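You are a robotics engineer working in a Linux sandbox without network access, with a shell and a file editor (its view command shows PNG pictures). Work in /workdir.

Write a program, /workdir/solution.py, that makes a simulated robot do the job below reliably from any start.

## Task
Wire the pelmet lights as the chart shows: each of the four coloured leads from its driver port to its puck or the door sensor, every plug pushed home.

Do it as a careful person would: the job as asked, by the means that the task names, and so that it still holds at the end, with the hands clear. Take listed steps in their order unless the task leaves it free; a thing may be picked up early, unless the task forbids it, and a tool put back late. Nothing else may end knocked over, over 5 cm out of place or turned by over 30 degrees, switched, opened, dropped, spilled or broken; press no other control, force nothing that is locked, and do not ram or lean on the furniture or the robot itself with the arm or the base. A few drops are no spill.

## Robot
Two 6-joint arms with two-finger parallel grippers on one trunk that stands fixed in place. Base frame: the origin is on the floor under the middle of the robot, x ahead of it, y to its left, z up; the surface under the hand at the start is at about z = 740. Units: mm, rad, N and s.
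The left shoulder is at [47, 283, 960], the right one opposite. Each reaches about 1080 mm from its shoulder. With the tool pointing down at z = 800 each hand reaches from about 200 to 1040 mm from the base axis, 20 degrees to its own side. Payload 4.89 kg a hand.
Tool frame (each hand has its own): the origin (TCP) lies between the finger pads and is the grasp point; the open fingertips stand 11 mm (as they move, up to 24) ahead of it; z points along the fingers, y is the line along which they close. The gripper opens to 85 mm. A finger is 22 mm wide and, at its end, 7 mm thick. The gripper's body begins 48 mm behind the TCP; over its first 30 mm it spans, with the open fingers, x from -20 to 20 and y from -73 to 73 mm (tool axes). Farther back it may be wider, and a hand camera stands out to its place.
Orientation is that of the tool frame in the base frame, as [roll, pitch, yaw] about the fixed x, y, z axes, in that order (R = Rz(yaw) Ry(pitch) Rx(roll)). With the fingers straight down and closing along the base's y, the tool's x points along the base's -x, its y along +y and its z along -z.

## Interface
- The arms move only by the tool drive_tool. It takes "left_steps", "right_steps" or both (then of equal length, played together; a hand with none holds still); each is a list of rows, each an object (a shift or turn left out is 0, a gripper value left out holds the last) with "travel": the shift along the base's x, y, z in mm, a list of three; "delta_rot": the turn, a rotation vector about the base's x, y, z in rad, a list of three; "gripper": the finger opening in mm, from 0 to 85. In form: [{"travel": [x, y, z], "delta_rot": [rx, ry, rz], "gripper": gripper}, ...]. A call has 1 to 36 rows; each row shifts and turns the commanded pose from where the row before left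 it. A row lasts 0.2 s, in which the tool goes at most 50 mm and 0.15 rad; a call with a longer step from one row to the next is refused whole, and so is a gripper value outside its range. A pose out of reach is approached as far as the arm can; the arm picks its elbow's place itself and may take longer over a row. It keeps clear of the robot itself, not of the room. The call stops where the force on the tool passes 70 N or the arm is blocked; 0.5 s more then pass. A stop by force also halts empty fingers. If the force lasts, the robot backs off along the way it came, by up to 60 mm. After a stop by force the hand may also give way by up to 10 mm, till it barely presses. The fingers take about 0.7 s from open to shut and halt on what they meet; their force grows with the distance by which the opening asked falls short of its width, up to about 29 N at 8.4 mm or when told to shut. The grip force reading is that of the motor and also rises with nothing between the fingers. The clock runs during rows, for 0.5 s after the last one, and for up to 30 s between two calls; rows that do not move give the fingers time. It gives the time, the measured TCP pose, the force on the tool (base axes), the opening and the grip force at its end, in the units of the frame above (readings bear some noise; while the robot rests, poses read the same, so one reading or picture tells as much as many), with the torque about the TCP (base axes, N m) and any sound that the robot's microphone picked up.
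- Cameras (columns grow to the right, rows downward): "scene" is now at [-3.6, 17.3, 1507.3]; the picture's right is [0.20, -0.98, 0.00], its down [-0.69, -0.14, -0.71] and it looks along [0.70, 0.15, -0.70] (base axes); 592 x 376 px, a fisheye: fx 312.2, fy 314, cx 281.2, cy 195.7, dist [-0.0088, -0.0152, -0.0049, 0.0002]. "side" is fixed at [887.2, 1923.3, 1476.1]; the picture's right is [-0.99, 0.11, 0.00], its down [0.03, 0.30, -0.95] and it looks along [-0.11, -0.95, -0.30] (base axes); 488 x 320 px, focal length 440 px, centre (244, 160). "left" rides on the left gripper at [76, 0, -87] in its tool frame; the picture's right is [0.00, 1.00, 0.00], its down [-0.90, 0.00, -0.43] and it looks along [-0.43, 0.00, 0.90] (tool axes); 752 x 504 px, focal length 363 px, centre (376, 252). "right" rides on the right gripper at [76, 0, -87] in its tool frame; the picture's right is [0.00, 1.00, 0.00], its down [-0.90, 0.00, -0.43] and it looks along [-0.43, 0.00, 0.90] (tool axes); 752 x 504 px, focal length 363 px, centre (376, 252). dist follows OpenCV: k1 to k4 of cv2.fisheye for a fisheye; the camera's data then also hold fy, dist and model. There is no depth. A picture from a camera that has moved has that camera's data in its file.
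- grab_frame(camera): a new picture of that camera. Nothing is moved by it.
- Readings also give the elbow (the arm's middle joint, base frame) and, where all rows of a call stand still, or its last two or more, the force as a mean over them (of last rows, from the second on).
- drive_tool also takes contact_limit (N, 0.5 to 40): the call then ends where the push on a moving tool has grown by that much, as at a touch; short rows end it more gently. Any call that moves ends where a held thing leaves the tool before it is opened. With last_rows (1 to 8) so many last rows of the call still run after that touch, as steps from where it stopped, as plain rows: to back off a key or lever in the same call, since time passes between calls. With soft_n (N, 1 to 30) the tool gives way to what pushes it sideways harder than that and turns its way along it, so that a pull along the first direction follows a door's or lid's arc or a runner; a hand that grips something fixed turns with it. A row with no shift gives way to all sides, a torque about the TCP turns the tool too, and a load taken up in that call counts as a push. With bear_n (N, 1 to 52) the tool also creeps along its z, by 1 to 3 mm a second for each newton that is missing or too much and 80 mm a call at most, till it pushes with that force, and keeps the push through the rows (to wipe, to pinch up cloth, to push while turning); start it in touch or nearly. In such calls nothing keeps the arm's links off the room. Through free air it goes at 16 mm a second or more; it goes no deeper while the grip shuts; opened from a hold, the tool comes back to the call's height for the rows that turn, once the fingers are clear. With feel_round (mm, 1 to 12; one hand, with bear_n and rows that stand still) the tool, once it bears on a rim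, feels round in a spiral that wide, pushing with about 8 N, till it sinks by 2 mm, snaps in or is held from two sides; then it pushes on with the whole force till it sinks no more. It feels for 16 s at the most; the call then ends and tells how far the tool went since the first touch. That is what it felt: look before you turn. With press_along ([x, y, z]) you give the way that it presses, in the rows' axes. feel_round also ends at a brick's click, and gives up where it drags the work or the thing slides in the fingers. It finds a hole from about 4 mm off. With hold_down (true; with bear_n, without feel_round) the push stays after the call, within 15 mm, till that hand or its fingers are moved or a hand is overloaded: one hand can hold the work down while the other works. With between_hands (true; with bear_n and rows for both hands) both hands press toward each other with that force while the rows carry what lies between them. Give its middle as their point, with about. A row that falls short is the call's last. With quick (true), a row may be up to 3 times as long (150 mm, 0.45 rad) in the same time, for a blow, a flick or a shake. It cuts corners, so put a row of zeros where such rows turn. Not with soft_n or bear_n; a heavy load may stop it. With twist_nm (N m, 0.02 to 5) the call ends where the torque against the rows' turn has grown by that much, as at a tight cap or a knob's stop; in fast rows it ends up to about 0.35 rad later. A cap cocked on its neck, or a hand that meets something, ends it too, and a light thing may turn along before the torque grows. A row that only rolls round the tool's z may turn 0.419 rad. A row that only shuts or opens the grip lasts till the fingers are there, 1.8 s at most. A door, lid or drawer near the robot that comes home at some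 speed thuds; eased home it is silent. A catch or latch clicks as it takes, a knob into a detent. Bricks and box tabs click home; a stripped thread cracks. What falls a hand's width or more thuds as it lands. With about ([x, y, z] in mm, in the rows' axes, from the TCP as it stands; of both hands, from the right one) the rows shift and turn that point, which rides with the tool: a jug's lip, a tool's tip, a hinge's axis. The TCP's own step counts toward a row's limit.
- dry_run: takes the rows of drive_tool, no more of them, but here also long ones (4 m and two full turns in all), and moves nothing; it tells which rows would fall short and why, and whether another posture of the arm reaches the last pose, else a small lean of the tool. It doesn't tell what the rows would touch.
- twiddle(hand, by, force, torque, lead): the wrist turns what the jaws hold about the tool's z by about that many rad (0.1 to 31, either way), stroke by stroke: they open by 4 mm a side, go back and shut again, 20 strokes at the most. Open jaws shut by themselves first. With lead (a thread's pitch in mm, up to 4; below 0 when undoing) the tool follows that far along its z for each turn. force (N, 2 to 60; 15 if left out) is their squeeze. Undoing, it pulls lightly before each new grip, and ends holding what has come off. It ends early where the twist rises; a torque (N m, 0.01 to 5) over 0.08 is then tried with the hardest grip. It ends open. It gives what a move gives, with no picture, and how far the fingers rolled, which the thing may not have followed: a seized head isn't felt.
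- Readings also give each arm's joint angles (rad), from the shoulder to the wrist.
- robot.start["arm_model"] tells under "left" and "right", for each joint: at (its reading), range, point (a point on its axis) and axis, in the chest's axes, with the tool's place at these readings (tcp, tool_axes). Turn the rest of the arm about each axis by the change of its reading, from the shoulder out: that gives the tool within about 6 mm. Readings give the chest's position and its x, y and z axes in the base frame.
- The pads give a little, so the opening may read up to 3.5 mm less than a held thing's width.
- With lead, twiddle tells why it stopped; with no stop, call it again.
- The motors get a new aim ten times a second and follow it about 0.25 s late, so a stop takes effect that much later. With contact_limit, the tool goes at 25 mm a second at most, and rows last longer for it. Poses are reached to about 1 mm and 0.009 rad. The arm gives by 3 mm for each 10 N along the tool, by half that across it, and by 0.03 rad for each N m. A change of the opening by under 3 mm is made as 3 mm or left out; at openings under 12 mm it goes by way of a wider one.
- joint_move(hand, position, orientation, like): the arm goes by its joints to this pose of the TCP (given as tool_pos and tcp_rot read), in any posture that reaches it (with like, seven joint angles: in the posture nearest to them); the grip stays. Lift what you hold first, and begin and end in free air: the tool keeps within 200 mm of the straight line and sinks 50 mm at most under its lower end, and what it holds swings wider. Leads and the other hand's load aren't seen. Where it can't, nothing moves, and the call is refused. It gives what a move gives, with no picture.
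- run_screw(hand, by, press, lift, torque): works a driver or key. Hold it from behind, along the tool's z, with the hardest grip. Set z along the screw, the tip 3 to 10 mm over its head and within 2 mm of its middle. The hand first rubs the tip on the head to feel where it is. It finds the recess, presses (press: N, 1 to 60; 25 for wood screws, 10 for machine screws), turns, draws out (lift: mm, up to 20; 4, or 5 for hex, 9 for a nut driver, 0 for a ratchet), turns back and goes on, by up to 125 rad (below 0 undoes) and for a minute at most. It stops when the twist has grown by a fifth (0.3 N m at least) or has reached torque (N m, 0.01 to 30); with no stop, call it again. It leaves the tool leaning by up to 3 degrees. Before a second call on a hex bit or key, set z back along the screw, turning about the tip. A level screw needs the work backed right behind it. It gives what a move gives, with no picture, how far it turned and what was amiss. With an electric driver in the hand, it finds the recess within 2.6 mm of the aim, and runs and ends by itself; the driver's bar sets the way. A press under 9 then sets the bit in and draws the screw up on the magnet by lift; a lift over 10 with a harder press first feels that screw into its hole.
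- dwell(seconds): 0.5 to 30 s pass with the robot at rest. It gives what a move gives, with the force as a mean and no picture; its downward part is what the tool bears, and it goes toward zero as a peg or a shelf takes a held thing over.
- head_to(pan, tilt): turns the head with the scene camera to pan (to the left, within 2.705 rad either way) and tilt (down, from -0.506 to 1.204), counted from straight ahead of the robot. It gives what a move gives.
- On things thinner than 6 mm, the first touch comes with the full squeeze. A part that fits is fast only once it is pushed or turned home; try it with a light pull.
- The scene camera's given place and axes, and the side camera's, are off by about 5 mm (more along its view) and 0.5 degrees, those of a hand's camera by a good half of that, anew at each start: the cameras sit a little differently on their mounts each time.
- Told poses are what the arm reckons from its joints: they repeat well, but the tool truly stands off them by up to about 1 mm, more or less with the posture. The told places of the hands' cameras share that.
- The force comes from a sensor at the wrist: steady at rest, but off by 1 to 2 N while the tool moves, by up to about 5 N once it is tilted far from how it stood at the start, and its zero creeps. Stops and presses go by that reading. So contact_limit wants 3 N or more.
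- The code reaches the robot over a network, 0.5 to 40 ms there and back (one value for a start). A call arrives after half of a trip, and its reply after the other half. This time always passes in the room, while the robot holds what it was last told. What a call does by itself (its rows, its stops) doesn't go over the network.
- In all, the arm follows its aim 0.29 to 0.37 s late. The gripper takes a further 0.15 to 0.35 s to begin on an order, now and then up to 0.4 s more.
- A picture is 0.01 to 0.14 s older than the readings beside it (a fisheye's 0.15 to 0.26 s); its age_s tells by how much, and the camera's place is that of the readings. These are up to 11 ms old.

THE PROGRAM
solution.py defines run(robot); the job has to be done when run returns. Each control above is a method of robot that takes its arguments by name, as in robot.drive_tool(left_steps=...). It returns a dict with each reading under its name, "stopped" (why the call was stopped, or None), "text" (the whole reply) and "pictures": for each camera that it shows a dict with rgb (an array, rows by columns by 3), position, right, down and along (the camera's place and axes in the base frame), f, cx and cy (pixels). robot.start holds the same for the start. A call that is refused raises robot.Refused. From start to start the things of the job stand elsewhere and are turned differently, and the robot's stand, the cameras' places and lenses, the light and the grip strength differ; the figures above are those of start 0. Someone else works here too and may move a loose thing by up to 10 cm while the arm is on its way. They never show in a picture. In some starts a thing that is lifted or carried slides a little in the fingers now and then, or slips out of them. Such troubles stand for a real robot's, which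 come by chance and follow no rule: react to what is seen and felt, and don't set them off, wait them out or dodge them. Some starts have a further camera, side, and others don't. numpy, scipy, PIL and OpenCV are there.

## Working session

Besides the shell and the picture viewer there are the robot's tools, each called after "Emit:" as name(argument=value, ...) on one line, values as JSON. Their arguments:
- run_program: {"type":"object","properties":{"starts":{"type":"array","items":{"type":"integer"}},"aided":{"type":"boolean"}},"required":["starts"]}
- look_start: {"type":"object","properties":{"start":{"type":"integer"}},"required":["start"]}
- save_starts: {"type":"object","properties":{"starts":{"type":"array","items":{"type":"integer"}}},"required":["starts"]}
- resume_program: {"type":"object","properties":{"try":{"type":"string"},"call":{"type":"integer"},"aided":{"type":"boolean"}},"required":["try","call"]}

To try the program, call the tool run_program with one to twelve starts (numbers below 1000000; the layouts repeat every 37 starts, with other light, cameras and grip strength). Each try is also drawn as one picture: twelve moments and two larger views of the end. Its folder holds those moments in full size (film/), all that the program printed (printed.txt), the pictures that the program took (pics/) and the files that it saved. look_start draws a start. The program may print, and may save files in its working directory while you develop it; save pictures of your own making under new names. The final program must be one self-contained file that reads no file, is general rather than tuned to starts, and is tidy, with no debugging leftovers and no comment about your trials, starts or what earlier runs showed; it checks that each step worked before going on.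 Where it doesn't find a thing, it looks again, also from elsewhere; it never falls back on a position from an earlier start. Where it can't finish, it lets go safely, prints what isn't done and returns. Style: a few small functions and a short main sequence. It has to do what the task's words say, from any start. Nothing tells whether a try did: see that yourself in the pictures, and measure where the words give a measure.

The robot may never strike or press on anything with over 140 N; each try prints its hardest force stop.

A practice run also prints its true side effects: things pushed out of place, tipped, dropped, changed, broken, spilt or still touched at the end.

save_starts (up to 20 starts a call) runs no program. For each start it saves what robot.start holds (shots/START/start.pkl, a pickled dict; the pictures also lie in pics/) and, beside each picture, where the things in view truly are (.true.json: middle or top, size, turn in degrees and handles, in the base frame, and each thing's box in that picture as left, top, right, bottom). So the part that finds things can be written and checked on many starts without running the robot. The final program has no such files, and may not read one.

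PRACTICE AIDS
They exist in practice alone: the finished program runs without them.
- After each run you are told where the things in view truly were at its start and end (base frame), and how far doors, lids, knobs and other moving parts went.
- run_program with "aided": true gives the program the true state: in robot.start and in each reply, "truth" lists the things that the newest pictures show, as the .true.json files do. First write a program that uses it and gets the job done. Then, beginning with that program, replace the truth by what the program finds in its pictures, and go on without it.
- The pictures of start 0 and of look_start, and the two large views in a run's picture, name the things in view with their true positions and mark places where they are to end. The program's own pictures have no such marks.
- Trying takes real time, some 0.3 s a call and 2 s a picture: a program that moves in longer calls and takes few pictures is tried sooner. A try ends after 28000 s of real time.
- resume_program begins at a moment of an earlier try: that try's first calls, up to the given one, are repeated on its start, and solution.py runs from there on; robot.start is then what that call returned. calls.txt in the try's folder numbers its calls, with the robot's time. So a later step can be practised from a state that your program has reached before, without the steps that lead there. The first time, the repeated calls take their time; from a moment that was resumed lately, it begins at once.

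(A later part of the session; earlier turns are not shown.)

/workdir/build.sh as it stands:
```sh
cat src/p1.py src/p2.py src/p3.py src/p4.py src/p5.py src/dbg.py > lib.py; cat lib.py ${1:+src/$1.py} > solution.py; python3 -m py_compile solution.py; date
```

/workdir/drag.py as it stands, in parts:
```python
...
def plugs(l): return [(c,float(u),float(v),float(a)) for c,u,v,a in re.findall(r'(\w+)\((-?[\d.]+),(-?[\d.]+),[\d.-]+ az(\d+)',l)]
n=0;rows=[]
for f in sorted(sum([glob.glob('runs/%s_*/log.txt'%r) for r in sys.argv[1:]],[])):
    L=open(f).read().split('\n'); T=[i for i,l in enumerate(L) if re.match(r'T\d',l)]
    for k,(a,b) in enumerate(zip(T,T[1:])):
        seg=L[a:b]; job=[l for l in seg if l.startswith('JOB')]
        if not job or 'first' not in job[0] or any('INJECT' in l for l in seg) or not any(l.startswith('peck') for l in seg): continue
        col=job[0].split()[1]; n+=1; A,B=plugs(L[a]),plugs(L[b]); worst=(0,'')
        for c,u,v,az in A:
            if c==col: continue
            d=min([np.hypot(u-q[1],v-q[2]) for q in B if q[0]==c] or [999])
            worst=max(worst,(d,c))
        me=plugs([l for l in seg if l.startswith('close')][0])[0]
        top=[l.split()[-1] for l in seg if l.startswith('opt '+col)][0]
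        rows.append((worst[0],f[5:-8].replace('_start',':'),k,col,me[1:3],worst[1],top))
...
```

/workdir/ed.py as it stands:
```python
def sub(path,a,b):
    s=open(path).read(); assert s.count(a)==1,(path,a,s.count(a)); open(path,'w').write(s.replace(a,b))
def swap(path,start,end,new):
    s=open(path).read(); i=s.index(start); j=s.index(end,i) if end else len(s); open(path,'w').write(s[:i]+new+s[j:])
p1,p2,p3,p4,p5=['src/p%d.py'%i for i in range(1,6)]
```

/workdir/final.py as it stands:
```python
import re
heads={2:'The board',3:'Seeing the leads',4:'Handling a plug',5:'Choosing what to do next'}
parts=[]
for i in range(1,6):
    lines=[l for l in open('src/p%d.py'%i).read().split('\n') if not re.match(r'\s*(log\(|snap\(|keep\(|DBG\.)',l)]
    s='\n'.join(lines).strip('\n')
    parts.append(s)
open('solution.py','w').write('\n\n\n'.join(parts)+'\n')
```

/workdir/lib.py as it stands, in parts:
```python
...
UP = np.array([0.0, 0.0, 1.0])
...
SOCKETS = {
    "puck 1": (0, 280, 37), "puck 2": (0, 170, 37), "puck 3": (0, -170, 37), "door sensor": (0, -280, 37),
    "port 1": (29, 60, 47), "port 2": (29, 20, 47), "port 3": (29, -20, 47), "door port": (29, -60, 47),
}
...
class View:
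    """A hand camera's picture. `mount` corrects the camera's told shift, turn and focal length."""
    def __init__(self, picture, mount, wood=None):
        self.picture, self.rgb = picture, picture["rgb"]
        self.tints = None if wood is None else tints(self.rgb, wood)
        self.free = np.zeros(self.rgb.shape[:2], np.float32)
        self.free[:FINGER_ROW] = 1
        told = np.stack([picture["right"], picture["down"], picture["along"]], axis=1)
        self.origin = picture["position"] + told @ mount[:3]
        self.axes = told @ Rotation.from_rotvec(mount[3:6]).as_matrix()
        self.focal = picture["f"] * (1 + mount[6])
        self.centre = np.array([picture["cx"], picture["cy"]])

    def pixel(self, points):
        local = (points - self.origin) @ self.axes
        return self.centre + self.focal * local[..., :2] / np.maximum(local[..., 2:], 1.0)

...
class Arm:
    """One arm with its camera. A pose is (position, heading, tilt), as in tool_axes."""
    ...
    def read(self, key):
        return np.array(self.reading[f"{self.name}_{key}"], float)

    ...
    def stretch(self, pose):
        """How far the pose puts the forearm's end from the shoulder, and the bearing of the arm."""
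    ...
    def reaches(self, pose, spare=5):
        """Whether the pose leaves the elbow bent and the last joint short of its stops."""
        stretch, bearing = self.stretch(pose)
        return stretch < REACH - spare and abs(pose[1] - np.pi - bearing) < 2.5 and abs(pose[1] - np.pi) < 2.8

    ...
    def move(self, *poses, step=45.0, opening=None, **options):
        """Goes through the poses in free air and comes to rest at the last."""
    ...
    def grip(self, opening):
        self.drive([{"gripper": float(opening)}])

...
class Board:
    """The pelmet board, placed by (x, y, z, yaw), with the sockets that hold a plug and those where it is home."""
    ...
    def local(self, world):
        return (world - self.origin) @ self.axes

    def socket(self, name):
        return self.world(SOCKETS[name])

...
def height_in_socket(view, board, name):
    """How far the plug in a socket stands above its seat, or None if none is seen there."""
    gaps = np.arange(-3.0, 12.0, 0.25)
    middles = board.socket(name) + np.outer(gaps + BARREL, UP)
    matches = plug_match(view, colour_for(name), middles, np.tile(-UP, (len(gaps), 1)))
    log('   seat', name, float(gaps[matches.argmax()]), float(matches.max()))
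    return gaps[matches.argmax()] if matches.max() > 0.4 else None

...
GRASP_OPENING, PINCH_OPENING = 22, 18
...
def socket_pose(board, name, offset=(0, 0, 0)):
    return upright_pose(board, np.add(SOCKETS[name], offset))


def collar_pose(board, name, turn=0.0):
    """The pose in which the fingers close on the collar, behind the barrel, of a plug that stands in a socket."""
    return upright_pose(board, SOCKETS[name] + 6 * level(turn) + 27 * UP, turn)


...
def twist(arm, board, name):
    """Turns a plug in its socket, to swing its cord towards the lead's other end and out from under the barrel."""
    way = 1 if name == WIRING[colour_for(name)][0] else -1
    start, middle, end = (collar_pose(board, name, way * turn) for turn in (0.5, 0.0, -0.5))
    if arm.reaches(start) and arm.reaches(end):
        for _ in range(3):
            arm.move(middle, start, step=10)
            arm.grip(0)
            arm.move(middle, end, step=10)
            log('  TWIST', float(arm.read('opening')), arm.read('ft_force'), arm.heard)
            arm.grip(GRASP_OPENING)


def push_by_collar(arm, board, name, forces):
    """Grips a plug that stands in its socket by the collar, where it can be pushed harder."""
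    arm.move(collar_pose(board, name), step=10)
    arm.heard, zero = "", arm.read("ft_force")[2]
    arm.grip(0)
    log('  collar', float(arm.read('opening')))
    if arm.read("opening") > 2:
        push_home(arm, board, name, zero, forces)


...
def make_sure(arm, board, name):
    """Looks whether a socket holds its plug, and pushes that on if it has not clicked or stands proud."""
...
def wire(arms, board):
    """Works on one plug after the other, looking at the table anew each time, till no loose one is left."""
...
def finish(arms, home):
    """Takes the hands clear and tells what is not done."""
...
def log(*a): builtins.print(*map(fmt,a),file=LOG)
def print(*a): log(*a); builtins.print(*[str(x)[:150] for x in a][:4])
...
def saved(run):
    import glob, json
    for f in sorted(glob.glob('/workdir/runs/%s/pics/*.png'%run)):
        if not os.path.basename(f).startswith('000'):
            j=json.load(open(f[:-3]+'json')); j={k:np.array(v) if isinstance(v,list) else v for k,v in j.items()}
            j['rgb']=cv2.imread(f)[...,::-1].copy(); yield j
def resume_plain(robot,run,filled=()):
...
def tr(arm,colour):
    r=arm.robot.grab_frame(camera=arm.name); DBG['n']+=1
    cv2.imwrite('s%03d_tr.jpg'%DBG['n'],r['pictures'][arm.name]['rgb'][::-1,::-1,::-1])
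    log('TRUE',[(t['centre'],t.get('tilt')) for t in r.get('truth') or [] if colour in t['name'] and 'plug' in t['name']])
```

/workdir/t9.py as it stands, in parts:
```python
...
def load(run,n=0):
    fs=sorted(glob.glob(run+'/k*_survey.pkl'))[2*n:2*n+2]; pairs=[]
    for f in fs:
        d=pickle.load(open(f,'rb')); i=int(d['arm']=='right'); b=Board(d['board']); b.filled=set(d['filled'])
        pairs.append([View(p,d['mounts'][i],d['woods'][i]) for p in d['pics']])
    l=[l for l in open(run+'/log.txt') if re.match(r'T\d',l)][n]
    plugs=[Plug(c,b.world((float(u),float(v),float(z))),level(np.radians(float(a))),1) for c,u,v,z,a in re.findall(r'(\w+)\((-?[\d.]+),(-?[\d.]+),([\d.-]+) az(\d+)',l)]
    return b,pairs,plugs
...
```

```bash
cd /workdir; cp old/solution_run040.py solution.py; grep -v "rock\|bear 0\|opt" runs/043_start395/log.txt | cut -c1-160
```

```text
sightings [28 29]
residual 0.40
seat port 3 2.00 0.92
collar 7.40
bear 24 837.50 20.70 
bear 24 837.20 23.50 
bear 34 835.90 32.40 
seat port 3 1.00 0.83
collar 7.40
bear 24 838.70 18.60 
bear 24 838.00 23.70 
bear 34 836.10 30.40 
bear 34 835.60 33.80 
seat port 3 -0.25 0.54
TRUE [([802.0, -314.0, 746.0], 90) ([902.0, -129.0, 803.0], 3)]
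T585 [green(-31.3,318.6,5.4 az87 p0 m0.96) black(-72.6,-203.3,5.4 az247 p0 m0.94) green(-78.5,-10.3,5.4 az258 p0 m0.94)]
JOB black puck 3 second
close right black(-72.6,-203.2,5.4 az247 p0 m0.94) awk 0 room 1.02 [894.44 721.58]
grip 12.50 [ 0.1 -0.2  0.8] [ 0.5 -1.   0.3]
top 1.81 7.60
peck 0 0 -2.70 [ 0.1 -1.8  7.8]
bear 18 808.20 15.60 
bear 18 807.80 16.50 
sunk -6.40 False
seat puck 3 3.75 0.89
collar 6.60
bear 24 825.90 20.00 snap
seat puck 3 0.00 0.86
T667 [green(-30.9,318.7,5.4 az87 p0 m0.95) green(-78.0,-12.5,5.4 az259 p0 m0.94)]
JOB green puck 2 first
close left green(-30.2,319.1,5.4 az87 p0 m0.97) awk 300 room -50.65 [739.44 815.41]
pinch [-48.  239.   23.9] 82.07
lay green(-120.0,339.1,5.4 az90 p0 m0.00) 12.37
grip 2.70 [ 0.3  0.  -0.2] [ 0.1 -0.7  0.5]
T713 [green(-115.2,338.0,5.4 az86 p0 m0.98) green(-88.1,13.7,5.4 az287 p0 m0.96)]
JOB green puck 2 first
close left green(-114.9,338.6,5.4 az86 p0 m0.95) awk 0 room 1.02 [649.55 753.97]
grip 12.10 [-0.  -0.  -0.1] [-1.  -0.6  0.9]
top -1.99 11.00
peck 0 0 -3.90 [-0.7  0.   4.5]
bear 18 800.10 8.50 snap
sunk -9.30 True
seat puck 2 -0.50 0.93
T784 [green(-102.8,-32.7,5.4 az231 p0 m0.94)]
JOB green port 2 second
close right green(-103.3,-30.1,5.4 az227 p0 m0.88) awk 0 room 1.02 [818.44 787.92]
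grip 12.50 [ 0.5 -0.4 -0. ] [ 0.  -1.5  0.9]
top 2.41 8.80
peck 0 0 -2.40 [ 0.4 -2.2  9.1]
bear 18 819.50 15.10 
bear 18 819.10 17.00 
sunk -5.70 False
seat port 2 4.25 0.93
collar 6.60
bear 24 836.30 17.80 snap
seat port 2 1.50 0.81
seat puck 1 0.00 0.98
seat puck 2 -0.50 0.89
seat port 1 0.25 0.97
seat port 2 0.50 0.91
seat door sensor 1.00 0.96
seat puck 3 0.00 0.90
seat door port 0.75 1.00
seat port 3 2.50 0.93
collar 8.20
bear 22 836.60 17.70 
bear 22 836.50 21.40 
seat port 3 0.75 0.70
TEST puck 1
TRUE [([874.0, 170.0, 790.0], 1) ([903.0, -50.0, 800.0], 1)]
TWIST 5.50 [0.8 0.2 0.7] 
TWIST 3.90 [-1.5  0.7  0.7] 
TWIST 3.50 [ 0.  -0.6 -1.5] 
TRUE [([875.0, 169.0, 790.0], 2) ([903.0, -50.0, 800.0], 1)]
TEST puck 2
TRUE [([904.0, -90.0, 800.0], 2) ([874.0, 60.0, 790.0], 1)]
TWIST 5.10 [ 0.5 -1.3  1.2] 
TWIST 5.50 [ 0.4 -1.  -1.9] 
TWIST 3.50 [-0.1 -0.5  1.3] 
TRUE [([903.0, -90.0, 800.0], 1) ([874.0, 60.0, 790.0], 2)]
TEST port 1
TRUE [([874.0, 169.0, 790.0], 2) ([903.0, -50.0, 800.0], 1)]
TWIST 4.70 [-0.9 -0.3  2.2] 
TWIST 3.50 [-1.2 -1.   2.5] 
TWIST 3.50 [-1.1 -0.8  2.9] 
TRUE [([874.0, 169.0, 790.0], 1) ([904.0, -50.0, 800.0], 3)]
TEST port 2
TRUE [([903.0, -90.0, 800.0], 1) ([874.0, 60.0, 790.0], 1)]
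TRUE [([903.0, -90.0, 800.0], 1) ([874.0, 60.0, 790.0], 1)]
TEST door sensor
TRUE [([903.0, -170.0, 798.0], 0) ([874.0, -390.0, 789.0], 0)]
TWIST 7.00 [1.  0.6 3.1] 
TWIST 7.00 [-2.5 -0.6  3.2] 
TWIST 6.60 [-2.2 -2.4  3.1] 
TRUE [([903.0, -170.0, 798.0], 0) ([874.0, -390.0, 789.0], 1)]
TEST puck 3
TRUE [([875.0, -280.0, 790.0], 2) ([903.0, -130.0, 800.0], 2)]
TWIST 5.50 [-0.5 -1.6  6.9] 
TWIST 3.90 [-6.4 -3.1  4.4] 
TWIST 5.50 [-4.  -4.1  3.4] 
TRUE [([875.0, -280.0, 790.0], 4) ([903.0, -130.0, 800.0], 1)]
TEST door port
TRUE [([903.0, -170.0, 798.0], 0)]
TWIST 5.10 [-4.6 -1.7  3.1] 
TWIST 7.00 [ 1.9 -2.9  0.7] 
TWIST 6.60 [ 2.  -2.5  3.9] 
TRUE [([903.0, -170.0, 798.0], 1) ([874.0, -390.0, 789.0], 0)]
TEST port 3
TRUE [([875.0, -280.0, 790.0], 3) ([903.0, -130.0, 800.0], 1)]
TWIST 4.30 [-1.1 -2.3  3.3] 
TWIST 3.90 [-0.9 -1.9  4.7] 
TWIST 5.50 [ 0.  -2.3 -1. ] 
TRUE [([874.0, -280.0, 790.0], 2) ([904.0, -130.0, 800.0], 3)]
8 of 8 plugs are home.
```

```bash
cd /workdir; sh build.sh >/dev/null; cp old/solution_run040.py solution.py; cat > t14.py <<'EOF'
from lib import *
class R: start=pickle.load(open('shots/0/start.pkl','rb'))
arms=[Arm(R,'left'),Arm(R,'right')]
for place in ((874.8,-109.8,740.6,0.0),(724,-110,740.6,0),(874,90,740.6,0)):
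  b=Board(place); builtins.print(place)
  for n in SOCKETS:
    builtins.print('  %-12s'%n,*[a.name[0]+' '+' '.join('%4d%s'%(a.stretch(collar_pose(b,n,t))[0],'' if a.reaches(collar_pose(b,n,t),-99) else '!') for t in (0.5,0.25,0,-0.25,-0.5)) +' ('+'%d'%a.stretch(socket_pose(b,n))[0]+')' for a in arms])
EOF
python3 t14.py
```

```text
(874.8, -109.8, 740.6, 0.0)
  puck 1       l  641  608  583  570  572 (583) r  728  744  771  804  839 (770)
  puck 2       l  695  661  632  613  608 (631) r  664  676  699  731  766 (699)
  puck 3       l  919!  883  848  819  800 (848) r  551  543  549  569  598 (549)
  door sensor  l 1005!  967!  932!  901  879 (931) r  548  534  533  545  570 (532)
  port 1       l  781  746  715  693  683 (714) r  638  643  661  690  724 (660)
  port 2       l  806  771  739  715  704 (738) r  623  626  642  670  703 (641)
  port 3       l  832  797  764  739  726 (763) r  610  610  625  651  684 (623)
  door port    l  859  824  791  764  749 (789) r  599  597  609  633  666 (608)
(724, -110, 740.6, 0)
  puck 1       l  509  475  446  428  424 (447) r  614  636  667  701  738 (667)
  puck 2       l  574  538  506  482  471 (507) r  540  557  585  619  655 (586)
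  puck 3       l  828  789  754  722  697 (754) r  397  392  402  426  458 (404)
  door sensor  l  922!  881  846  812  786 (846) r  391  379  380  395  422 (381)
  port 1       l  667  632  598  571  555 (598) r  500  510  534  566  601 (534)
  port 2       l  696  660  626  597  580 (625) r  481  489  511  542  577 (511)
  port 3       l  725  689  654  625  606 (654) r  465  470  489  519  554 (489)
  door port    l  756  719  684  654  634 (684) r  450  453  470  498  533 (470)
(874, 90, 740.6, 0)
  puck 1       l  573  547  534  534  547 (533) r  864  886  916!  951!  988! (916)
  puck 2       l  604  574  553  546  553 (553) r  786  805  833  867  904! (833)
  puck 3       l  778  743  711  687  674 (710) r  600  604  622  650  684 (621)
  door sensor  l  853  817  784  756  740 (783) r  566  563  575  599  631 (575)
  port 1       l  674  641  616  602  603 (614) r  737  751  777  810  845 (776)
  port 2       l  693  659  632  617  615 (631) r  714  727  751  783  819 (750)
  port 3       l  713  679  651  633  629 (649) r  693  703  727  758  793 (725)
  door port    l  734  700  670  651  645 (669) r  672  681  703  734  769 (702)
```

```bash
cd /workdir; python3 - <<'EOF'
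from ed import *
swap(p4,'''    start, middle, end = (collar_pose''','''def push_by_collar''','''    stroke = list(filter(arm.reaches, (collar_pose(board, name, way * turn) for turn in np.linspace(0.5, -0.5, 9))))
    for _ in range(4 if stroke else 0):
        arm.move(collar_pose(board, name), stroke[0], step=10)
        arm.grip(0)
        arm.move(*stroke, step=10)
        log('  TWIST', len(stroke), float(arm.read('opening')), arm.read('ft_force'), arm.heard)
        arm.grip(GRASP_OPENING)


''')
EOF
cat > src/exp9.py <<'EOF'

def run(robot):
    arms, board = resume_plain(robot, '040_start395', ['puck 1','port 1','door port','door sensor'])
    make_sure(arms[0], board, 'port 3'); tr(arms[0], 'black')
    wire(arms, board)
    finish(arms, board.home)
EOF
sh build.sh exp9
```

```text
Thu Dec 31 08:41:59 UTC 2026
```

Emit:
resume_program(try="040_start395", call=277, aided=true)

```text
start 395: the program ran to its end; ended at 883 s after 242 calls; force stops 0; side effects: none; picture: runs/044_start395/film.png
truly, at the start (base frame, mm): blue lighting lead middle [812.0, -433.0, 743.0]; blue lead plug middle [833.0, -269.0, 746.0], turned -6.0 degrees; blue lead plug middle [780.0, -596.0, 746.0], turned 171.0 degrees; green lighting lead middle [812.0, 73.0, 744.0]; green lead plug middle [783.0, -91.0, 746.0], turned -9.0 degrees; green lead plug middle [830.0, 236.0, 746.0], turned 175.0 degrees; black lighting lead middle [772.0, 108.0, 744.0]; black lead plug middle [829.0, -47.0, 747.0], turned -139.0 degrees; black lead plug middle [708.0, 259.0, 746.0], turned 20.0 degrees; red lighting lead middle [802.0, -336.0, 744.0]; red lead plug middle [799.0, -166.0, 746.0], turned 0.0 degrees; red lead plug middle [797.0, -505.0, 747.0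], turned -157.0 degrees
truly, at the end (base frame, mm): blue lighting lead middle [908.0, 51.0, 831.0]; blue lead plug middle [903.0, -50.0, 800.0], turned -179.0 degrees; green lighting lead middle [899.0, -25.0, 833.0]; green lead plug middle [903.0, -90.0, 800.0], turned 74.0 degrees; green lead plug middle [874.0, 60.0, 790.0], turned -170.0 degrees; black lighting lead middle [890.0, -228.0, 854.0]; black lead plug middle [875.0, -280.0, 790.0], turned -146.0 degrees; black lead plug middle [903.0, -131.0, 800.0], turned -124.0 degrees; red lighting lead middle [912.0, -274.0, 840.0]; red lead plug middle [903.0, -170.0, 798.0], turned 2.0 degrees
8 of 8 plugs are home.
```

```bash
cd /workdir; cp old/solution_run040.py solution.py; grep -v "bear 0\|opt" runs/044_start395/log.txt | cut -c1-160 | head -48; tail -12 runs/044_start395/log.txt
```

```text
sightings [28 29]
residual 0.40
seat port 3 3.25 0.91
collar 8.20
bear 24 836.80 21.20 
bear 24 836.60 23.10 
rock -0.06 835.30 21.90 
rock -0.06 834.00 22.60 
rock 0.18 836.70 20.80 
rock 0.06 837.70 21.20 
rock -0.12 836.00 23.20 
bear 34 835.60 31.70 
bear 34 835.60 33.30 
rock -0.06 834.20 34.80 
rock -0.06 832.90 34.70 
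rock 0.18 836.10 31.70 
rock 0.06 837.10 32.40 
rock -0.12 835.30 33.70 
seat port 3 1.50 0.88
TWIST 6 7.00 [ 0.6 -0.7  1.6] 
TWIST 6 7.40 [ 0.1 -1.   2. ] 
TWIST 6 7.40 [-0.1 -0.5  1.4] 
TWIST 6 7.40 [-0.2 -0.6 -1.1] 
collar 6.60
bear 24 835.70 17.30 snap
seat port 3 -2.00 0.84
TRUE [([903.0, -131.0, 800.0], 3)]
T599 [green(-30.6,319.1,5.4 az87 p0 m0.95) black(-119.1,-236.6,5.4 az237 p0 m0.95) green(-78.3,-11.3,5.4 az259 p0 m0.95)]
JOB black puck 3 second
close right black(-119.1,-236.2,5.4 az238 p0 m0.93) awk 0 room 1.02 [900.66 685.75]
grip 12.50 [0.7 0.5 0.3] [ 0.6 -1.5  0.1]
top 2.31 8.70
peck 0 0 -1.80 [ 0.4 -2.6  7.8]
bear 18 809.00 16.40 
rock -0.02 808.60 16.10 
rock -0.02 808.00 16.80 
rock 0.10 809.30 14.20 
rock 0.06 810.50 13.10 
rock -0.12 808.00 14.30 
sunk -5.20 False
seat puck 3 4.00 0.95
collar 7.00
bear 24 826.10 19.80 snap
seat puck 3 -0.25 0.86
T681 [green(-30.7,318.9,5.4 az87 p0 m0.97) green(-78.2,-12.0,5.4 az258 p0 m0.94)]
JOB green puck 2 first
close left green(-30.4,318.7,5.4 az87 p0 m0.98) awk 300 room -50.65 [739.46 815.01]
pinch [-48.2 238.   23.9] 82.67
bear 24 836.00 17.10 snap
bear 0 836.20 1.00 snap
seat port 2 1.25 0.91
seat puck 1 -0.25 0.98
seat puck 2 0.00 0.84
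seat port 1 0.00 0.69
seat port 2 0.00 0.98
seat door sensor 0.75 0.95
seat puck 3 -0.25 0.93
seat door port 1.00 0.98
seat port 3 0.25 0.88
8 of 8 plugs are home.
```

```bash
cd /workdir; sh build.sh >/dev/null; python3 final.py; python3 -m py_compile solution.py; awk 'length>120{print FILENAME": "FNR}' solution.py; grep -n "[^.]log(\|snap(\|keep(\|DBG\|open(" solution.py; mkdir -p old/src_run045; cp src/p?.py old/src_run045/; cp solution.py old/solution_run045.py; diff old/solution_run040.py solution.py
cat > endcrop.py <<'EOF'
import sys,glob
from lib import *
import lib
lib.LOG=open('/dev/null','w')
class R: start={**pickle.load(open('shots/0/start.pkl','rb'))}
rows=[]
for d in sorted(glob.glob('runs/%s_*'%sys.argv[1])):
    run=d[5:]; arms,board=resume_plain(R,run); pics=list(saved(run))[-24:]; row=[]; gaps=[]
    for n in sorted(SOCKETS,key=lambda n:-SOCKETS[n][1]):
        a=arms[int(SOCKETS[n][1]<0)]
        c=[p for p in pics if abs(board.local(p['position'])[1]-SOCKETS[n][1])<(5 if 'port' in n else 35) and p['position'][2]<880]
        v=View(c[-1],a.mount,a.wood); u,w=v.pixel(board.socket(n)+12*UP).astype(int)
        t=cv2.resize(v.rgb[w-28:w+40,u-28:u+28][::-1,::-1,::-1],None,fx=2,fy=2,interpolation=cv2.INTER_CUBIC); row.append(t); gaps.append(height_in_socket(v,board,n))
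    row=np.hstack(row); cv2.putText(row,run[9:],(2,14),0,0.5,(255,0,255),2); rows.append(row); builtins.print(run,[None if g is None else float(g) for g in gaps],open(d+'/printed.txt').read().replace('\n',' | ')[:300])
if len(rows)%2: rows.append(np.zeros_like(rows[0]))
h=len(rows)//2
cv2.imwrite('viz/end.png',np.hstack([np.vstack(rows[:h]),np.zeros((h*136,10,3),np.uint8),np.vstack(rows[h:])]))
EOF
python3 endcrop.py 040
```

```text
505a506,510
> def collar_pose(board, name, turn=0.0):
>     """The pose in which the fingers close on the collar, behind the barrel, of a plug that stands in a socket."""
>     return upright_pose(board, SOCKETS[name] + 6 * level(turn) + 27 * UP, turn)
> 
> 
608a614,624
> def twist(arm, board, name):
>     """Turns a plug in its socket, to swing its cord towards the lead's other end and out from under the barrel."""
>     way = 1 if name == WIRING[colour_for(name)][0] else -1
>     stroke = list(filter(arm.reaches, (collar_pose(board, name, way * turn) for turn in np.linspace(0.5, -0.5, 9))))
>     for _ in range(4 if stroke else 0):
>         arm.move(collar_pose(board, name), stroke[0], step=10)
>         arm.grip(0)
>         arm.move(*stroke, step=10)
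>         arm.grip(GRASP_OPENING)
> 
> 
610,611c626,627
<     """Grips a plug that stands in its socket by the collar, behind its barrel, where it can be pushed harder."""
<     arm.move(socket_pose(board, name, (6, 0, 27)), step=10)
---
>     """Grips a plug that stands in its socket by the collar, where it can be pushed harder."""
>     arm.move(collar_pose(board, name), step=10)
642a659,660
>             if aside and name not in board.home:
>                 twist(arm, board, name)
040_start395 [-0.25, -0.25, 0.0, 0.5, 0.5, 0.25, -0.25, 1.0] 8 of 8 plugs are home. | 
040_start396 [1.0, 1.0, 0.25, 1.5, -0.5, 0.0, -0.25, 0.75] 8 of 8 plugs are home. | 
040_start397 [0.25, 0.5, -0.25, 1.5, 1.0, 0.0, 0.0, -0.5] 8 of 8 plugs are home. | 
040_start398 [0.0, 0.5, 0.5, 0.75, -0.25, 0.25, -0.75, 0.5] 8 of 8 plugs are home. | 
040_start399 [0.75, 0.75, 0.5, 1.0, -0.5, 0.25, 1.5, 1.5] 8 of 8 plugs are home. | 
040_start400 [0.75, 0.75, 2.0, 1.5, -1.5, 0.0, 1.0, 0.5] 8 of 8 plugs are home. | 
040_start401 [1.0, 0.5, -0.25, 0.0, -0.5, 0.5, 0.0, 0.25] 8 of 8 plugs are home. | 
040_start402 [1.25, 0.5, 0.0, 0.75, -0.75, 0.75, -0.5, 1.0] 8 of 8 plugs are home. | 
040_start403 [0.5, 0.5, 0.0, 0.5, 0.75, -0.5, -0.5, 0.25] 8 of 8 plugs are home. | 
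040_start404 [0.25, 0.0, -0.25, 1.25, -0.75, 0.0, -1.0, 0.5] 8 of 8 plugs are home. | 
040_start405 [0.0, 0.75, 1.0, 1.5, -0.25, 0.75, 0.0, 1.0] 8 of 8 plugs are home. | 
040_start406 [-0.25, -0.25, -0.25, -0.5, -1.0, -0.25, -0.25, 0.0] 8 of 8 plugs are home. | 
```

View /workdir/viz/end.png

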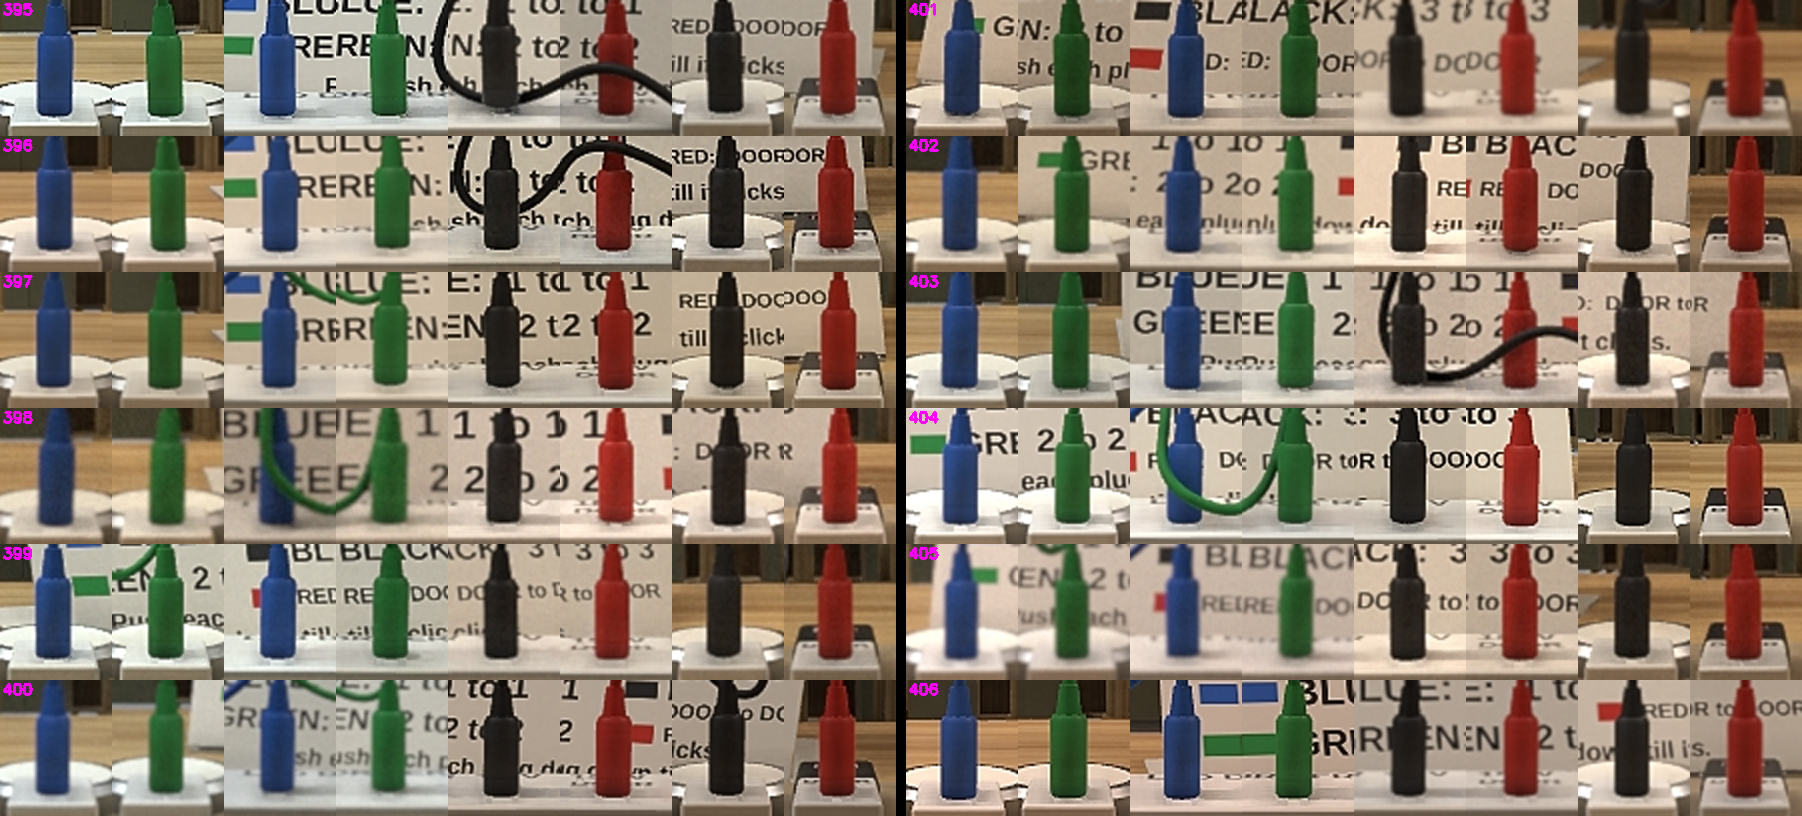

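Emit:
run_program(starts=[407,408,409,410,411,412,413,414,415,416,417,418])

```text
start 407: the program ran to its end; ended at 684 s after 426 calls; force stops 0; side effects: none; picture: runs/045_start407/film.png
truly, at the start (base frame, mm): blue lighting lead middle [680.0, -327.0, 743.0]; blue lead plug middle [693.0, -161.0, 746.0], turned -6.0 degrees; blue lead plug middle [658.0, -491.0, 746.0], turned 174.0 degrees; green lighting lead middle [757.0, 164.0, 743.0]; green lead plug middle [762.0, -3.0, 746.0], turned -177.0 degrees; green lead plug middle [744.0, 329.0, 746.0], turned 3.0 degrees; black lighting lead middle [674.0, 140.0, 743.0]; black lead plug middle [692.0, -25.0, 746.0], turned -172.0 degrees; black lead plug middle [647.0, 304.0, 746.0], turned 8.0 degrees; red lighting lead middle [788.0, -342.0, 743.0]; red lead plug middle [743.0, -178.0, 746.0], turned 21.0 degrees; red lead plug middle [864.0, -492.0, 746.0], turned -159.0 degrees
truly, at the end (base frame, mm): blue lighting lead middle [862.0, 100.0, 832.0]; blue lead plug middle [853.0, 0.0, 800.0], turned 176.0 degrees; green lighting lead middle [881.0, 24.0, 831.0]; green lead plug middle [853.0, -40.0, 800.0], turned 179.0 degrees; green lead plug middle [824.0, 110.0, 790.0], turned -142.0 degrees; black lighting lead middle [878.0, -143.0, 829.0]; black lead plug middle [824.0, -230.0, 790.0], turned -25.0 degrees; black lead plug middle [854.0, -80.0, 800.0], turned 0.0 degrees; red lighting lead middle [863.0, -224.0, 845.0]; red lead plug middle [853.0, -120.0, 798.0], turned 21.0 degrees
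8 of 8 plugs are home.

start 408: the program ran to its end; ended at 714 s after 438 calls; force stops 0; side effects: none; picture: runs/045_start408/film.png
truly, at the start (base frame, mm): blue lighting lead middle [643.0, -238.0, 743.0]; blue lead plug middle [588.0, -81.0, 746.0], turned 18.0 degrees; blue lead plug middle [691.0, -397.0, 746.0], turned -162.0 degrees; green lighting lead middle [659.0, 209.0, 743.0]; green lead plug middle [674.0, 43.0, 746.0], turned -174.0 degrees; green lead plug middle [637.0, 373.0, 746.0], turned 6.0 degrees; black lighting lead middle [607.0, 117.0, 743.0]; black lead plug middle [653.0, -43.0, 746.0], turned -163.0 degrees; black lead plug middle [554.0, 275.0, 746.0], turned 17.0 degrees; red lighting lead middle [676.0, -315.0, 747.0]; red lead plug middle [672.0, -146.0, 746.0], turned -1.0 degrees; red lead plug middle [668.0, -483.0, 746.0], turned 179.0 degrees
truly, at the end (base frame, mm): blue lighting lead middle [763.0, 125.0, 834.0]; blue lead plug middle [753.0, 0.0, 800.0], turned -34.0 degrees; green lighting lead middle [757.0, 25.0, 824.0]; green lead plug middle [753.0, -40.0, 800.0], turned 179.0 degrees; green lead plug middle [724.0, 110.0, 790.0], turned -127.0 degrees; black lighting lead middle [773.0, -159.0, 854.0]; black lead plug middle [724.0, -230.0, 791.0], turned -178.0 degrees; black lead plug middle [754.0, -80.0, 801.0], turned -94.0 degrees; red lighting lead middle [768.0, -226.0, 838.0]; red lead plug middle [753.0, -120.0, 799.0], turned 9.0 degrees; red lead plug middle [724.0, -340.0, 788.0], turned -52.0 degrees
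8 of 8 plugs are home.

start 409: the program ran to its end; ended at 706 s after 439 calls; force stops 0; side effects: none; picture: runs/045_start409/film.png
truly, at the start (base frame, mm): blue lighting lead middle [733.0, -220.0, 743.0]; blue lead plug middle [745.0, -54.0, 746.0], turned -2.0 degrees; blue lead plug middle [727.0, -386.0, 746.0], turned 177.0 degrees; green lighting lead middle [722.0, 157.0, 743.0]; green lead plug middle [707.0, -9.0, 746.0], turned 176.0 degrees; green lead plug middle [729.0, 322.0, 746.0], turned -4.0 degrees; black lighting lead middle [617.0, 57.0, 743.0]; black lead plug middle [612.0, -109.0, 746.0], turned 180.0 degrees; black lead plug middle [614.0, 223.0, 746.0], turned 0.0 degrees; red lighting lead middle [686.0, -254.0, 743.0]; red lead plug middle [712.0, -87.0, 746.0], turned -10.0 degrees; red lead plug middle [653.0, -419.0, 746.0], turned 170.0 degrees
truly, at the end (base frame, mm): blue lighting lead middle [815.0, 119.0, 841.0]; blue lead plug middle [804.0, 0.0, 800.0], turned -81.0 degrees; green lighting lead middle [830.0, 22.0, 833.0]; green lead plug middle [803.0, -40.0, 800.0], turned 177.0 degrees; green lead plug middle [775.0, 110.0, 790.0], turned -139.0 degrees; black lighting lead middle [822.0, -173.0, 845.0]; black lead plug middle [774.0, -230.0, 790.0], turned 180.0 degrees; black lead plug middle [803.0, -80.0, 801.0], turned -104.0 degrees; red lighting lead middle [816.0, -240.0, 845.0]; red lead plug middle [803.0, -120.0, 799.0], turned -145.0 degrees; red lead plug middle [774.0, -340.0, 788.0], turned -171.0 degrees
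8 of 8 plugs are home.

start 410: the program ran to its end; ended at 744 s after 447 calls; force stops 0; side effects: none; picture: runs/045_start410/film.png
truly, at the start (base frame, mm): blue lighting lead middle [594.0, -242.0, 743.0]; blue lead plug middle [569.0, -77.0, 746.0], turned 7.0 degrees; blue lead plug middle [611.0, -407.0, 746.0], turned -173.0 degrees; green lighting lead middle [643.0, 262.0, 743.0]; green lead plug middle [651.0, 96.0, 746.0], turned -176.0 degrees; green lead plug middle [627.0, 427.0, 746.0], turned 4.0 degrees; black lighting lead middle [687.0, 126.0, 744.0]; black lead plug middle [692.0, -41.0, 746.0], turned 0.0 degrees; black lead plug middle [694.0, 291.0, 746.0], turned 179.0 degrees; red lighting lead middle [686.0, -290.0, 743.0]; red lead plug middle [679.0, -121.0, 746.0], turned 1.0 degrees; red lead plug middle [686.0, -458.0, 746.0], turned -179.0 degrees
truly, at the end (base frame, mm): blue lighting lead middle [763.0, 173.0, 836.0]; blue lead plug middle [753.0, 50.0, 801.0], turned -52.0 degrees; green lighting lead middle [777.0, 106.0, 840.0]; green lead plug middle [753.0, 10.0, 800.0], turned -35.0 degrees; green lead plug middle [724.0, 160.0, 790.0], turned 1.0 degrees; black lighting lead middle [771.0, -106.0, 849.0]; black lead plug middle [724.0, -180.0, 790.0], turned -111.0 degrees; black lead plug middle [753.0, -30.0, 800.0], turned -8.0 degrees; red lighting lead middle [763.0, -192.0, 838.0]; red lead plug middle [753.0, -70.0, 798.0], turned -147.0 degrees; red lead plug middle [724.0, -290.0, 788.0], turned -178.0 degrees
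8 of 8 plugs are home.

start 411: the program ran to its end; ended at 789 s after 455 calls; force stops 0; side effects: none; picture: runs/045_start411/film.png
truly, at the start (base frame, mm): blue lighting lead middle [717.0, -257.0, 743.0]; blue lead plug middle [698.0, -92.0, 746.0], turned 5.0 degrees; green lighting lead middle [828.0, 229.0, 743.0]; green lead plug middle [789.0, 67.0, 746.0], turned 166.0 degrees; green lead plug middle [869.0, 390.0, 746.0], turned -14.0 degrees; black lighting lead middle [749.0, 66.0, 743.0]; black lead plug middle [748.0, -101.0, 746.0], turned 179.0 degrees; black lead plug middle [753.0, 231.0, 746.0], turned -1.0 degrees; red lighting lead middle [772.0, -172.0, 743.0]; red lead plug middle [768.0, -3.0, 746.0], turned 0.0 degrees; red lead plug middle [768.0, -340.0, 746.0], turned -180.0 degrees
truly, at the end (base frame, mm): blue lighting lead middle [913.0, 114.0, 851.0]; blue lead plug middle [903.0, 0.0, 800.0], turned -176.0 degrees; green lighting lead middle [906.0, 28.0, 826.0]; green lead plug middle [903.0, -40.0, 800.0], turned -175.0 degrees; green lead plug middle [874.0, 110.0, 790.0], turned -126.0 degrees; black lighting lead middle [919.0, -160.0, 856.0]; black lead plug middle [874.0, -230.0, 790.0], turned -177.0 degrees; black lead plug middle [904.0, -80.0, 800.0], turned -98.0 degrees; red lighting lead middle [916.0, -239.0, 845.0]; red lead plug middle [903.0, -120.0, 798.0], turned -103.0 degrees
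8 of 8 plugs are home.

start 412: the program ran to its end; ended at 741 s after 422 calls; force stops 0; side effects: none; picture: runs/045_start412/film.png
truly, at the start (base frame, mm): blue lighting lead middle [673.0, -230.0, 743.0]; blue lead plug middle [683.0, -64.0, 746.0], turned -5.0 degrees; blue lead plug middle [656.0, -395.0, 746.0], turned 175.0 degrees; green lighting lead middle [745.0, 169.0, 743.0]; green lead plug middle [724.0, 5.0, 746.0], turned 174.0 degrees; green lead plug middle [757.0, 333.0, 746.0], turned -4.0 degrees; black lighting lead middle [675.0, 257.0, 745.0]; black lead plug middle [683.0, 92.0, 746.0], turned 7.0 degrees; black lead plug middle [699.0, 422.0, 746.0], turned 171.0 degrees; red lighting lead middle [781.0, -282.0, 743.0]; red lead plug middle [753.0, -115.0, 746.0], turned 13.0 degrees
truly, at the end (base frame, mm): blue lighting lead middle [866.0, 171.0, 835.0]; blue lead plug middle [854.0, 49.0, 800.0], turned -54.0 degrees; green lighting lead middle [880.0, 104.0, 841.0]; green lead plug middle [854.0, 10.0, 800.0], turned -29.0 degrees; green lead plug middle [825.0, 160.0, 790.0], turned -5.0 degrees; black lighting lead middle [848.0, -84.0, 847.0]; black lead plug middle [824.0, -180.0, 790.0], turned -9.0 degrees; black lead plug middle [853.0, -31.0, 801.0], turned 160.0 degrees; red lighting lead middle [860.0, -176.0, 847.0]; red lead plug middle [853.0, -70.0, 798.0], turned 1.0 degrees
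8 of 8 plugs are home.

start 413: the program ran to its end; ended at 719 s after 438 calls; force stops 0; side effects: none; picture: runs/045_start413/film.png
truly, at the start (base frame, mm): blue lighting lead middle [786.0, -379.0, 743.0]; blue lead plug middle [781.0, -212.0, 746.0], turned 3.0 degrees; blue lead plug middle [797.0, -544.0, 746.0], turned -177.0 degrees; green lighting lead middle [762.0, 163.0, 746.0]; green lead plug middle [788.0, -2.0, 746.0], turned 4.0 degrees; green lead plug middle [734.0, 327.0, 746.0], turned -167.0 degrees; black lighting lead middle [747.0, 124.0, 743.0]; black lead plug middle [716.0, -40.0, 746.0], turned 172.0 degrees; black lead plug middle [765.0, 289.0, 746.0], turned -5.0 degrees; red lighting lead middle [734.0, -363.0, 743.0]; red lead plug middle [707.0, -196.0, 746.0], turned 8.0 degrees; red lead plug middle [752.0, -530.0, 746.0], turned -172.0 degrees
truly, at the end (base frame, mm): blue lighting lead middle [866.0, 52.0, 837.0]; blue lead plug middle [853.0, -50.0, 801.0], turned 172.0 degrees; green lighting lead middle [875.0, -8.0, 827.0]; green lead plug middle [853.0, -90.0, 801.0], turned 91.0 degrees; green lead plug middle [825.0, 60.0, 791.0], turned -170.0 degrees; black lighting lead middle [877.0, -227.0, 832.0]; black lead plug middle [824.0, -280.0, 790.0], turned -173.0 degrees; black lead plug middle [853.0, -130.0, 800.0], turned -140.0 degrees; red lighting lead middle [868.0, -289.0, 842.0]; red lead plug middle [853.0, -170.0, 799.0], turned -80.0 degrees
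8 of 8 plugs are home.

start 414: the program ran to its end; ended at 724 s after 417 calls; force stops 0; side effects: none; picture: runs/045_start414/film.png
truly, at the start (base frame, mm): blue lighting lead middle [591.0, -96.0, 743.0]; blue lead plug middle [589.0, 70.0, 746.0], turned -1.0 degrees; blue lead plug middle [584.0, -262.0, 746.0], turned 179.0 degrees; green lighting lead middle [674.0, 327.0, 743.0]; green lead plug middle [643.0, 164.0, 746.0], turned 169.0 degrees; green lead plug middle [703.0, 491.0, 746.0], turned -10.0 degrees; black lighting lead middle [575.0, 277.0, 743.0]; black lead plug middle [558.0, 111.0, 746.0], turned 176.0 degrees; black lead plug middle [582.0, 442.0, 746.0], turned -4.0 degrees; red lighting lead middle [632.0, -99.0, 743.0]; red lead plug middle [632.0, 70.0, 746.0], turned -1.0 degrees; red lead plug middle [625.0, -267.0, 746.0], turned 179.0 degrees
truly, at the end (base frame, mm): blue lighting lead middle [760.0, 252.0, 835.0]; blue lead plug middle [753.0, 150.0, 800.0], turned -179.0 degrees; green lighting lead middle [781.0, 174.0, 833.0]; green lead plug middle [753.0, 110.0, 800.0], turned -179.0 degrees; green lead plug middle [725.0, 260.0, 790.0], turned -140.0 degrees; black lighting lead middle [772.0, -21.0, 846.0]; black lead plug middle [724.0, -80.0, 790.0], turned -179.0 degrees; black lead plug middle [753.0, 70.0, 800.0], turned -125.0 degrees; red lighting lead middle [768.0, -76.0, 841.0]; red lead plug middle [753.0, 30.0, 798.0], turned -3.0 degrees; red lead plug middle [724.0, -190.0, 789.0], turned -42.0 degrees
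8 of 8 plugs are home.

start 415: the program ran to its end; ended at 748 s after 453 calls; force stops 0; side effects: none; picture: runs/045_start415/film.png
truly, at the start (base frame, mm): blue lighting lead middle [634.0, -217.0, 743.0]; blue lead plug middle [653.0, -51.0, 746.0], turned -8.0 degrees; blue lead plug middle [607.0, -381.0, 746.0], turned 172.0 degrees; green lighting lead middle [697.0, 231.0, 743.0]; green lead plug middle [669.0, 66.0, 746.0], turned 172.0 degrees; green lead plug middle [716.0, 395.0, 746.0], turned -8.0 degrees; black lighting lead middle [641.0, 210.0, 743.0]; black lead plug middle [621.0, 44.0, 746.0], turned 175.0 degrees; black lead plug middle [652.0, 375.0, 746.0], turned -5.0 degrees; red lighting lead middle [746.0, -300.0, 743.0]; red lead plug middle [737.0, -131.0, 746.0], turned 7.0 degrees; red lead plug middle [779.0, -465.0, 746.0], turned -173.0 degrees
truly, at the end (base frame, mm): blue lighting lead middle [812.0, 152.0, 835.0]; blue lead plug middle [803.0, 50.0, 800.0], turned -170.0 degrees; green lighting lead middle [832.0, 75.0, 832.0]; green lead plug middle [803.0, 10.0, 800.0], turned -173.0 degrees; green lead plug middle [775.0, 160.0, 790.0], turned -138.0 degrees; black lighting lead middle [828.0, -126.0, 843.0]; black lead plug middle [774.0, -180.0, 790.0], turned -179.0 degrees; black lead plug middle [804.0, -30.0, 801.0], turned -123.0 degrees; red lighting lead middle [810.0, -181.0, 847.0]; red lead plug middle [803.0, -70.0, 798.0], turned -31.0 degrees; red lead plug middle [774.0, -290.0, 788.0], turned -173.0 degrees
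8 of 8 plugs are home.

start 416: the program ran to its end; ended at 685 s after 417 calls; force stops 0; side effects: none; picture: runs/045_start416/film.png
truly, at the start (base frame, mm): blue lighting lead middle [634.0, -296.0, 747.0]; blue lead plug middle [582.0, -138.0, 746.0], turned -160.0 degrees; blue lead plug middle [689.0, -453.0, 746.0], turned 16.0 degrees; green lighting lead middle [678.0, 190.0, 743.0]; green lead plug middle [676.0, 23.0, 746.0], turned -179.0 degrees; green lead plug middle [672.0, 355.0, 746.0], turned 1.0 degrees; black lighting lead middle [617.0, 127.0, 743.0]; black lead plug middle [594.0, -38.0, 746.0], turned 173.0 degrees; black lead plug middle [633.0, 292.0, 746.0], turned -7.0 degrees; red lighting lead middle [631.0, -249.0, 743.0]; red lead plug middle [660.0, -80.0, 746.0], turned -6.0 degrees; red lead plug middle [602.0, -416.0, 746.0], turned 175.0 degrees
truly, at the end (base frame, mm): blue lighting lead middle [761.0, 113.0, 846.0]; blue lead plug middle [754.0, 0.0, 801.0], turned 86.0 degrees; green lighting lead middle [780.0, 37.0, 838.0]; green lead plug middle [753.0, -40.0, 800.0], turned 172.0 degrees; green lead plug middle [724.0, 110.0, 790.0], turned -32.0 degrees; black lighting lead middle [777.0, -176.0, 842.0]; black lead plug middle [724.0, -230.0, 791.0], turned -179.0 degrees; black lead plug middle [753.0, -80.0, 800.0], turned -125.0 degrees; red lighting lead middle [761.0, -242.0, 839.0]; red lead plug middle [753.0, -120.0, 798.0], turned -161.0 degrees; red lead plug middle [724.0, -340.0, 788.0], turned -178.0 degrees
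8 of 8 plugs are home.

start 417: the program ran to its end; ended at 773 s after 462 calls; force stops 0; side effects: none; picture: runs/045_start417/film.png
truly, at the start (base frame, mm): blue lighting lead middle [793.0, -128.0, 743.0]; blue lead plug middle [740.0, 29.0, 746.0], turned 17.0 degrees; blue lead plug middle [838.0, -288.0, 746.0], turned -163.0 degrees; green lighting lead middle [816.0, 367.0, 743.0]; green lead plug middle [768.0, 208.0, 746.0], turned -171.0 degrees; black lighting lead middle [777.0, 279.0, 743.0]; black lead plug middle [771.0, 113.0, 746.0], turned 179.0 degrees; black lead plug middle [774.0, 445.0, 746.0], turned -1.0 degrees; red lighting lead middle [720.0, -44.0, 743.0]; red lead plug middle [711.0, 126.0, 746.0], turned 10.0 degrees; red lead plug middle [768.0, -206.0, 746.0], turned -170.0 degrees
truly, at the end (base frame, mm): blue lighting lead middle [915.0, 255.0, 835.0]; blue lead plug middle [903.0, 150.0, 800.0], turned -178.0 degrees; green lighting lead middle [925.0, 171.0, 849.0]; green lead plug middle [903.0, 110.0, 800.0], turned -171.0 degrees; green lead plug middle [874.0, 260.0, 791.0], turned 6.0 degrees; black lighting lead middle [902.0, 11.0, 811.0]; black lead plug middle [874.0, -80.0, 790.0], turned -57.0 degrees; black lead plug middle [903.0, 70.0, 800.0], turned -3.0 degrees; red lighting lead middle [914.0, -79.0, 845.0]; red lead plug middle [903.0, 30.0, 798.0], turned 10.0 degrees; red lead plug middle [874.0, -190.0, 788.0], turned 179.0 degrees
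8 of 8 plugs are home.

start 418: the program ran to its end; ended at 888 s after 511 calls; force stops 0; side effects: none; picture: runs/045_start418/film.png
truly, at the start (base frame, mm): blue lighting lead middle [794.0, -278.0, 743.0]; blue lead plug middle [744.0, -116.0, 746.0], turned 22.0 degrees; blue lead plug middle [860.0, -430.0, 746.0], turned -157.0 degrees; green lighting lead middle [832.0, 179.0, 743.0]; green lead plug middle [834.0, 12.0, 746.0], turned -179.0 degrees; green lead plug middle [828.0, 344.0, 746.0], turned 1.0 degrees; black lighting lead middle [710.0, 119.0, 743.0]; black lead plug middle [712.0, -48.0, 746.0], turned -178.0 degrees; black lead plug middle [699.0, 284.0, 746.0], turned 2.0 degrees; red lighting lead middle [833.0, -346.0, 744.0]; red lead plug middle [808.0, -177.0, 746.0], turned 13.0 degrees
truly, at the end (base frame, mm): blue lighting lead middle [888.0, 121.0, 840.0]; blue lead plug middle [902.0, 0.0, 800.0], turned 169.0 degrees; green lighting lead middle [930.0, 25.0, 837.0]; green lead plug middle [903.0, -40.0, 800.0], turned -177.0 degrees; green lead plug middle [874.0, 110.0, 790.0], turned -121.0 degrees; black lighting lead middle [923.0, -172.0, 842.0]; black lead plug middle [875.0, -230.0, 790.0], turned -175.0 degrees; black lead plug middle [902.0, -80.0, 800.0], turned -149.0 degrees; red lighting lead middle [918.0, -227.0, 843.0]; red lead plug middle [903.0, -120.0, 798.0], turned 0.0 degrees
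8 of 8 plugs are home.
```

```bash
cd /workdir; python3 endcrop.py 045; cmp solution.py old/solution_run045.py && echo same
```

```text
045_start407 [1.0, 0.25, 0.25, 0.5, -0.5, -0.75, 0.0, 1.0] 8 of 8 plugs are home. | 
045_start408 [1.5, 0.25, 0.0, 1.0, -0.25, 0.75, 0.25, -0.25] 8 of 8 plugs are home. | 
045_start409 [0.5, 0.5, 0.5, 0.5, 0.25, 1.0, -0.25, 1.0] 8 of 8 plugs are home. | 
045_start410 [0.5, 0.75, 1.0, 0.0, -0.25, 0.25, -0.75, 1.0] 8 of 8 plugs are home. | 
045_start411 [0.5, 1.0, 0.75, 0.75, 0.5, -0.25, -0.75, 1.0] 8 of 8 plugs are home. | 
045_start412 [0.75, 0.25, 0.0, -0.25, 0.5, 0.5, -0.25, 1.0] 8 of 8 plugs are home. | 
045_start413 [1.5, 1.25, 1.25, 0.5, 0.0, 1.0, -0.5, 0.75] 8 of 8 plugs are home. | 
045_start414 [0.75, 0.25, 0.25, 0.25, -0.5, 0.0, -0.75, 0.5] 8 of 8 plugs are home. | 
045_start415 [0.5, 0.5, 0.75, 1.0, 0.25, 0.0, -0.25, 1.5] 8 of 8 plugs are home. | 
045_start416 [0.25, 0.5, 0.5, -0.25, -0.5, 0.25, 1.0, 0.0] 8 of 8 plugs are home. | 
045_start417 [0.5, 1.25, 0.25, 0.25, 0.25, -0.75, -1.25, 0.75] 8 of 8 plugs are home. | 
045_start418 [1.0, 1.5, 0.5, 1.0, -1.0, 0.75, 0.5, -0.5] 8 of 8 plugs are home. | 
same
```

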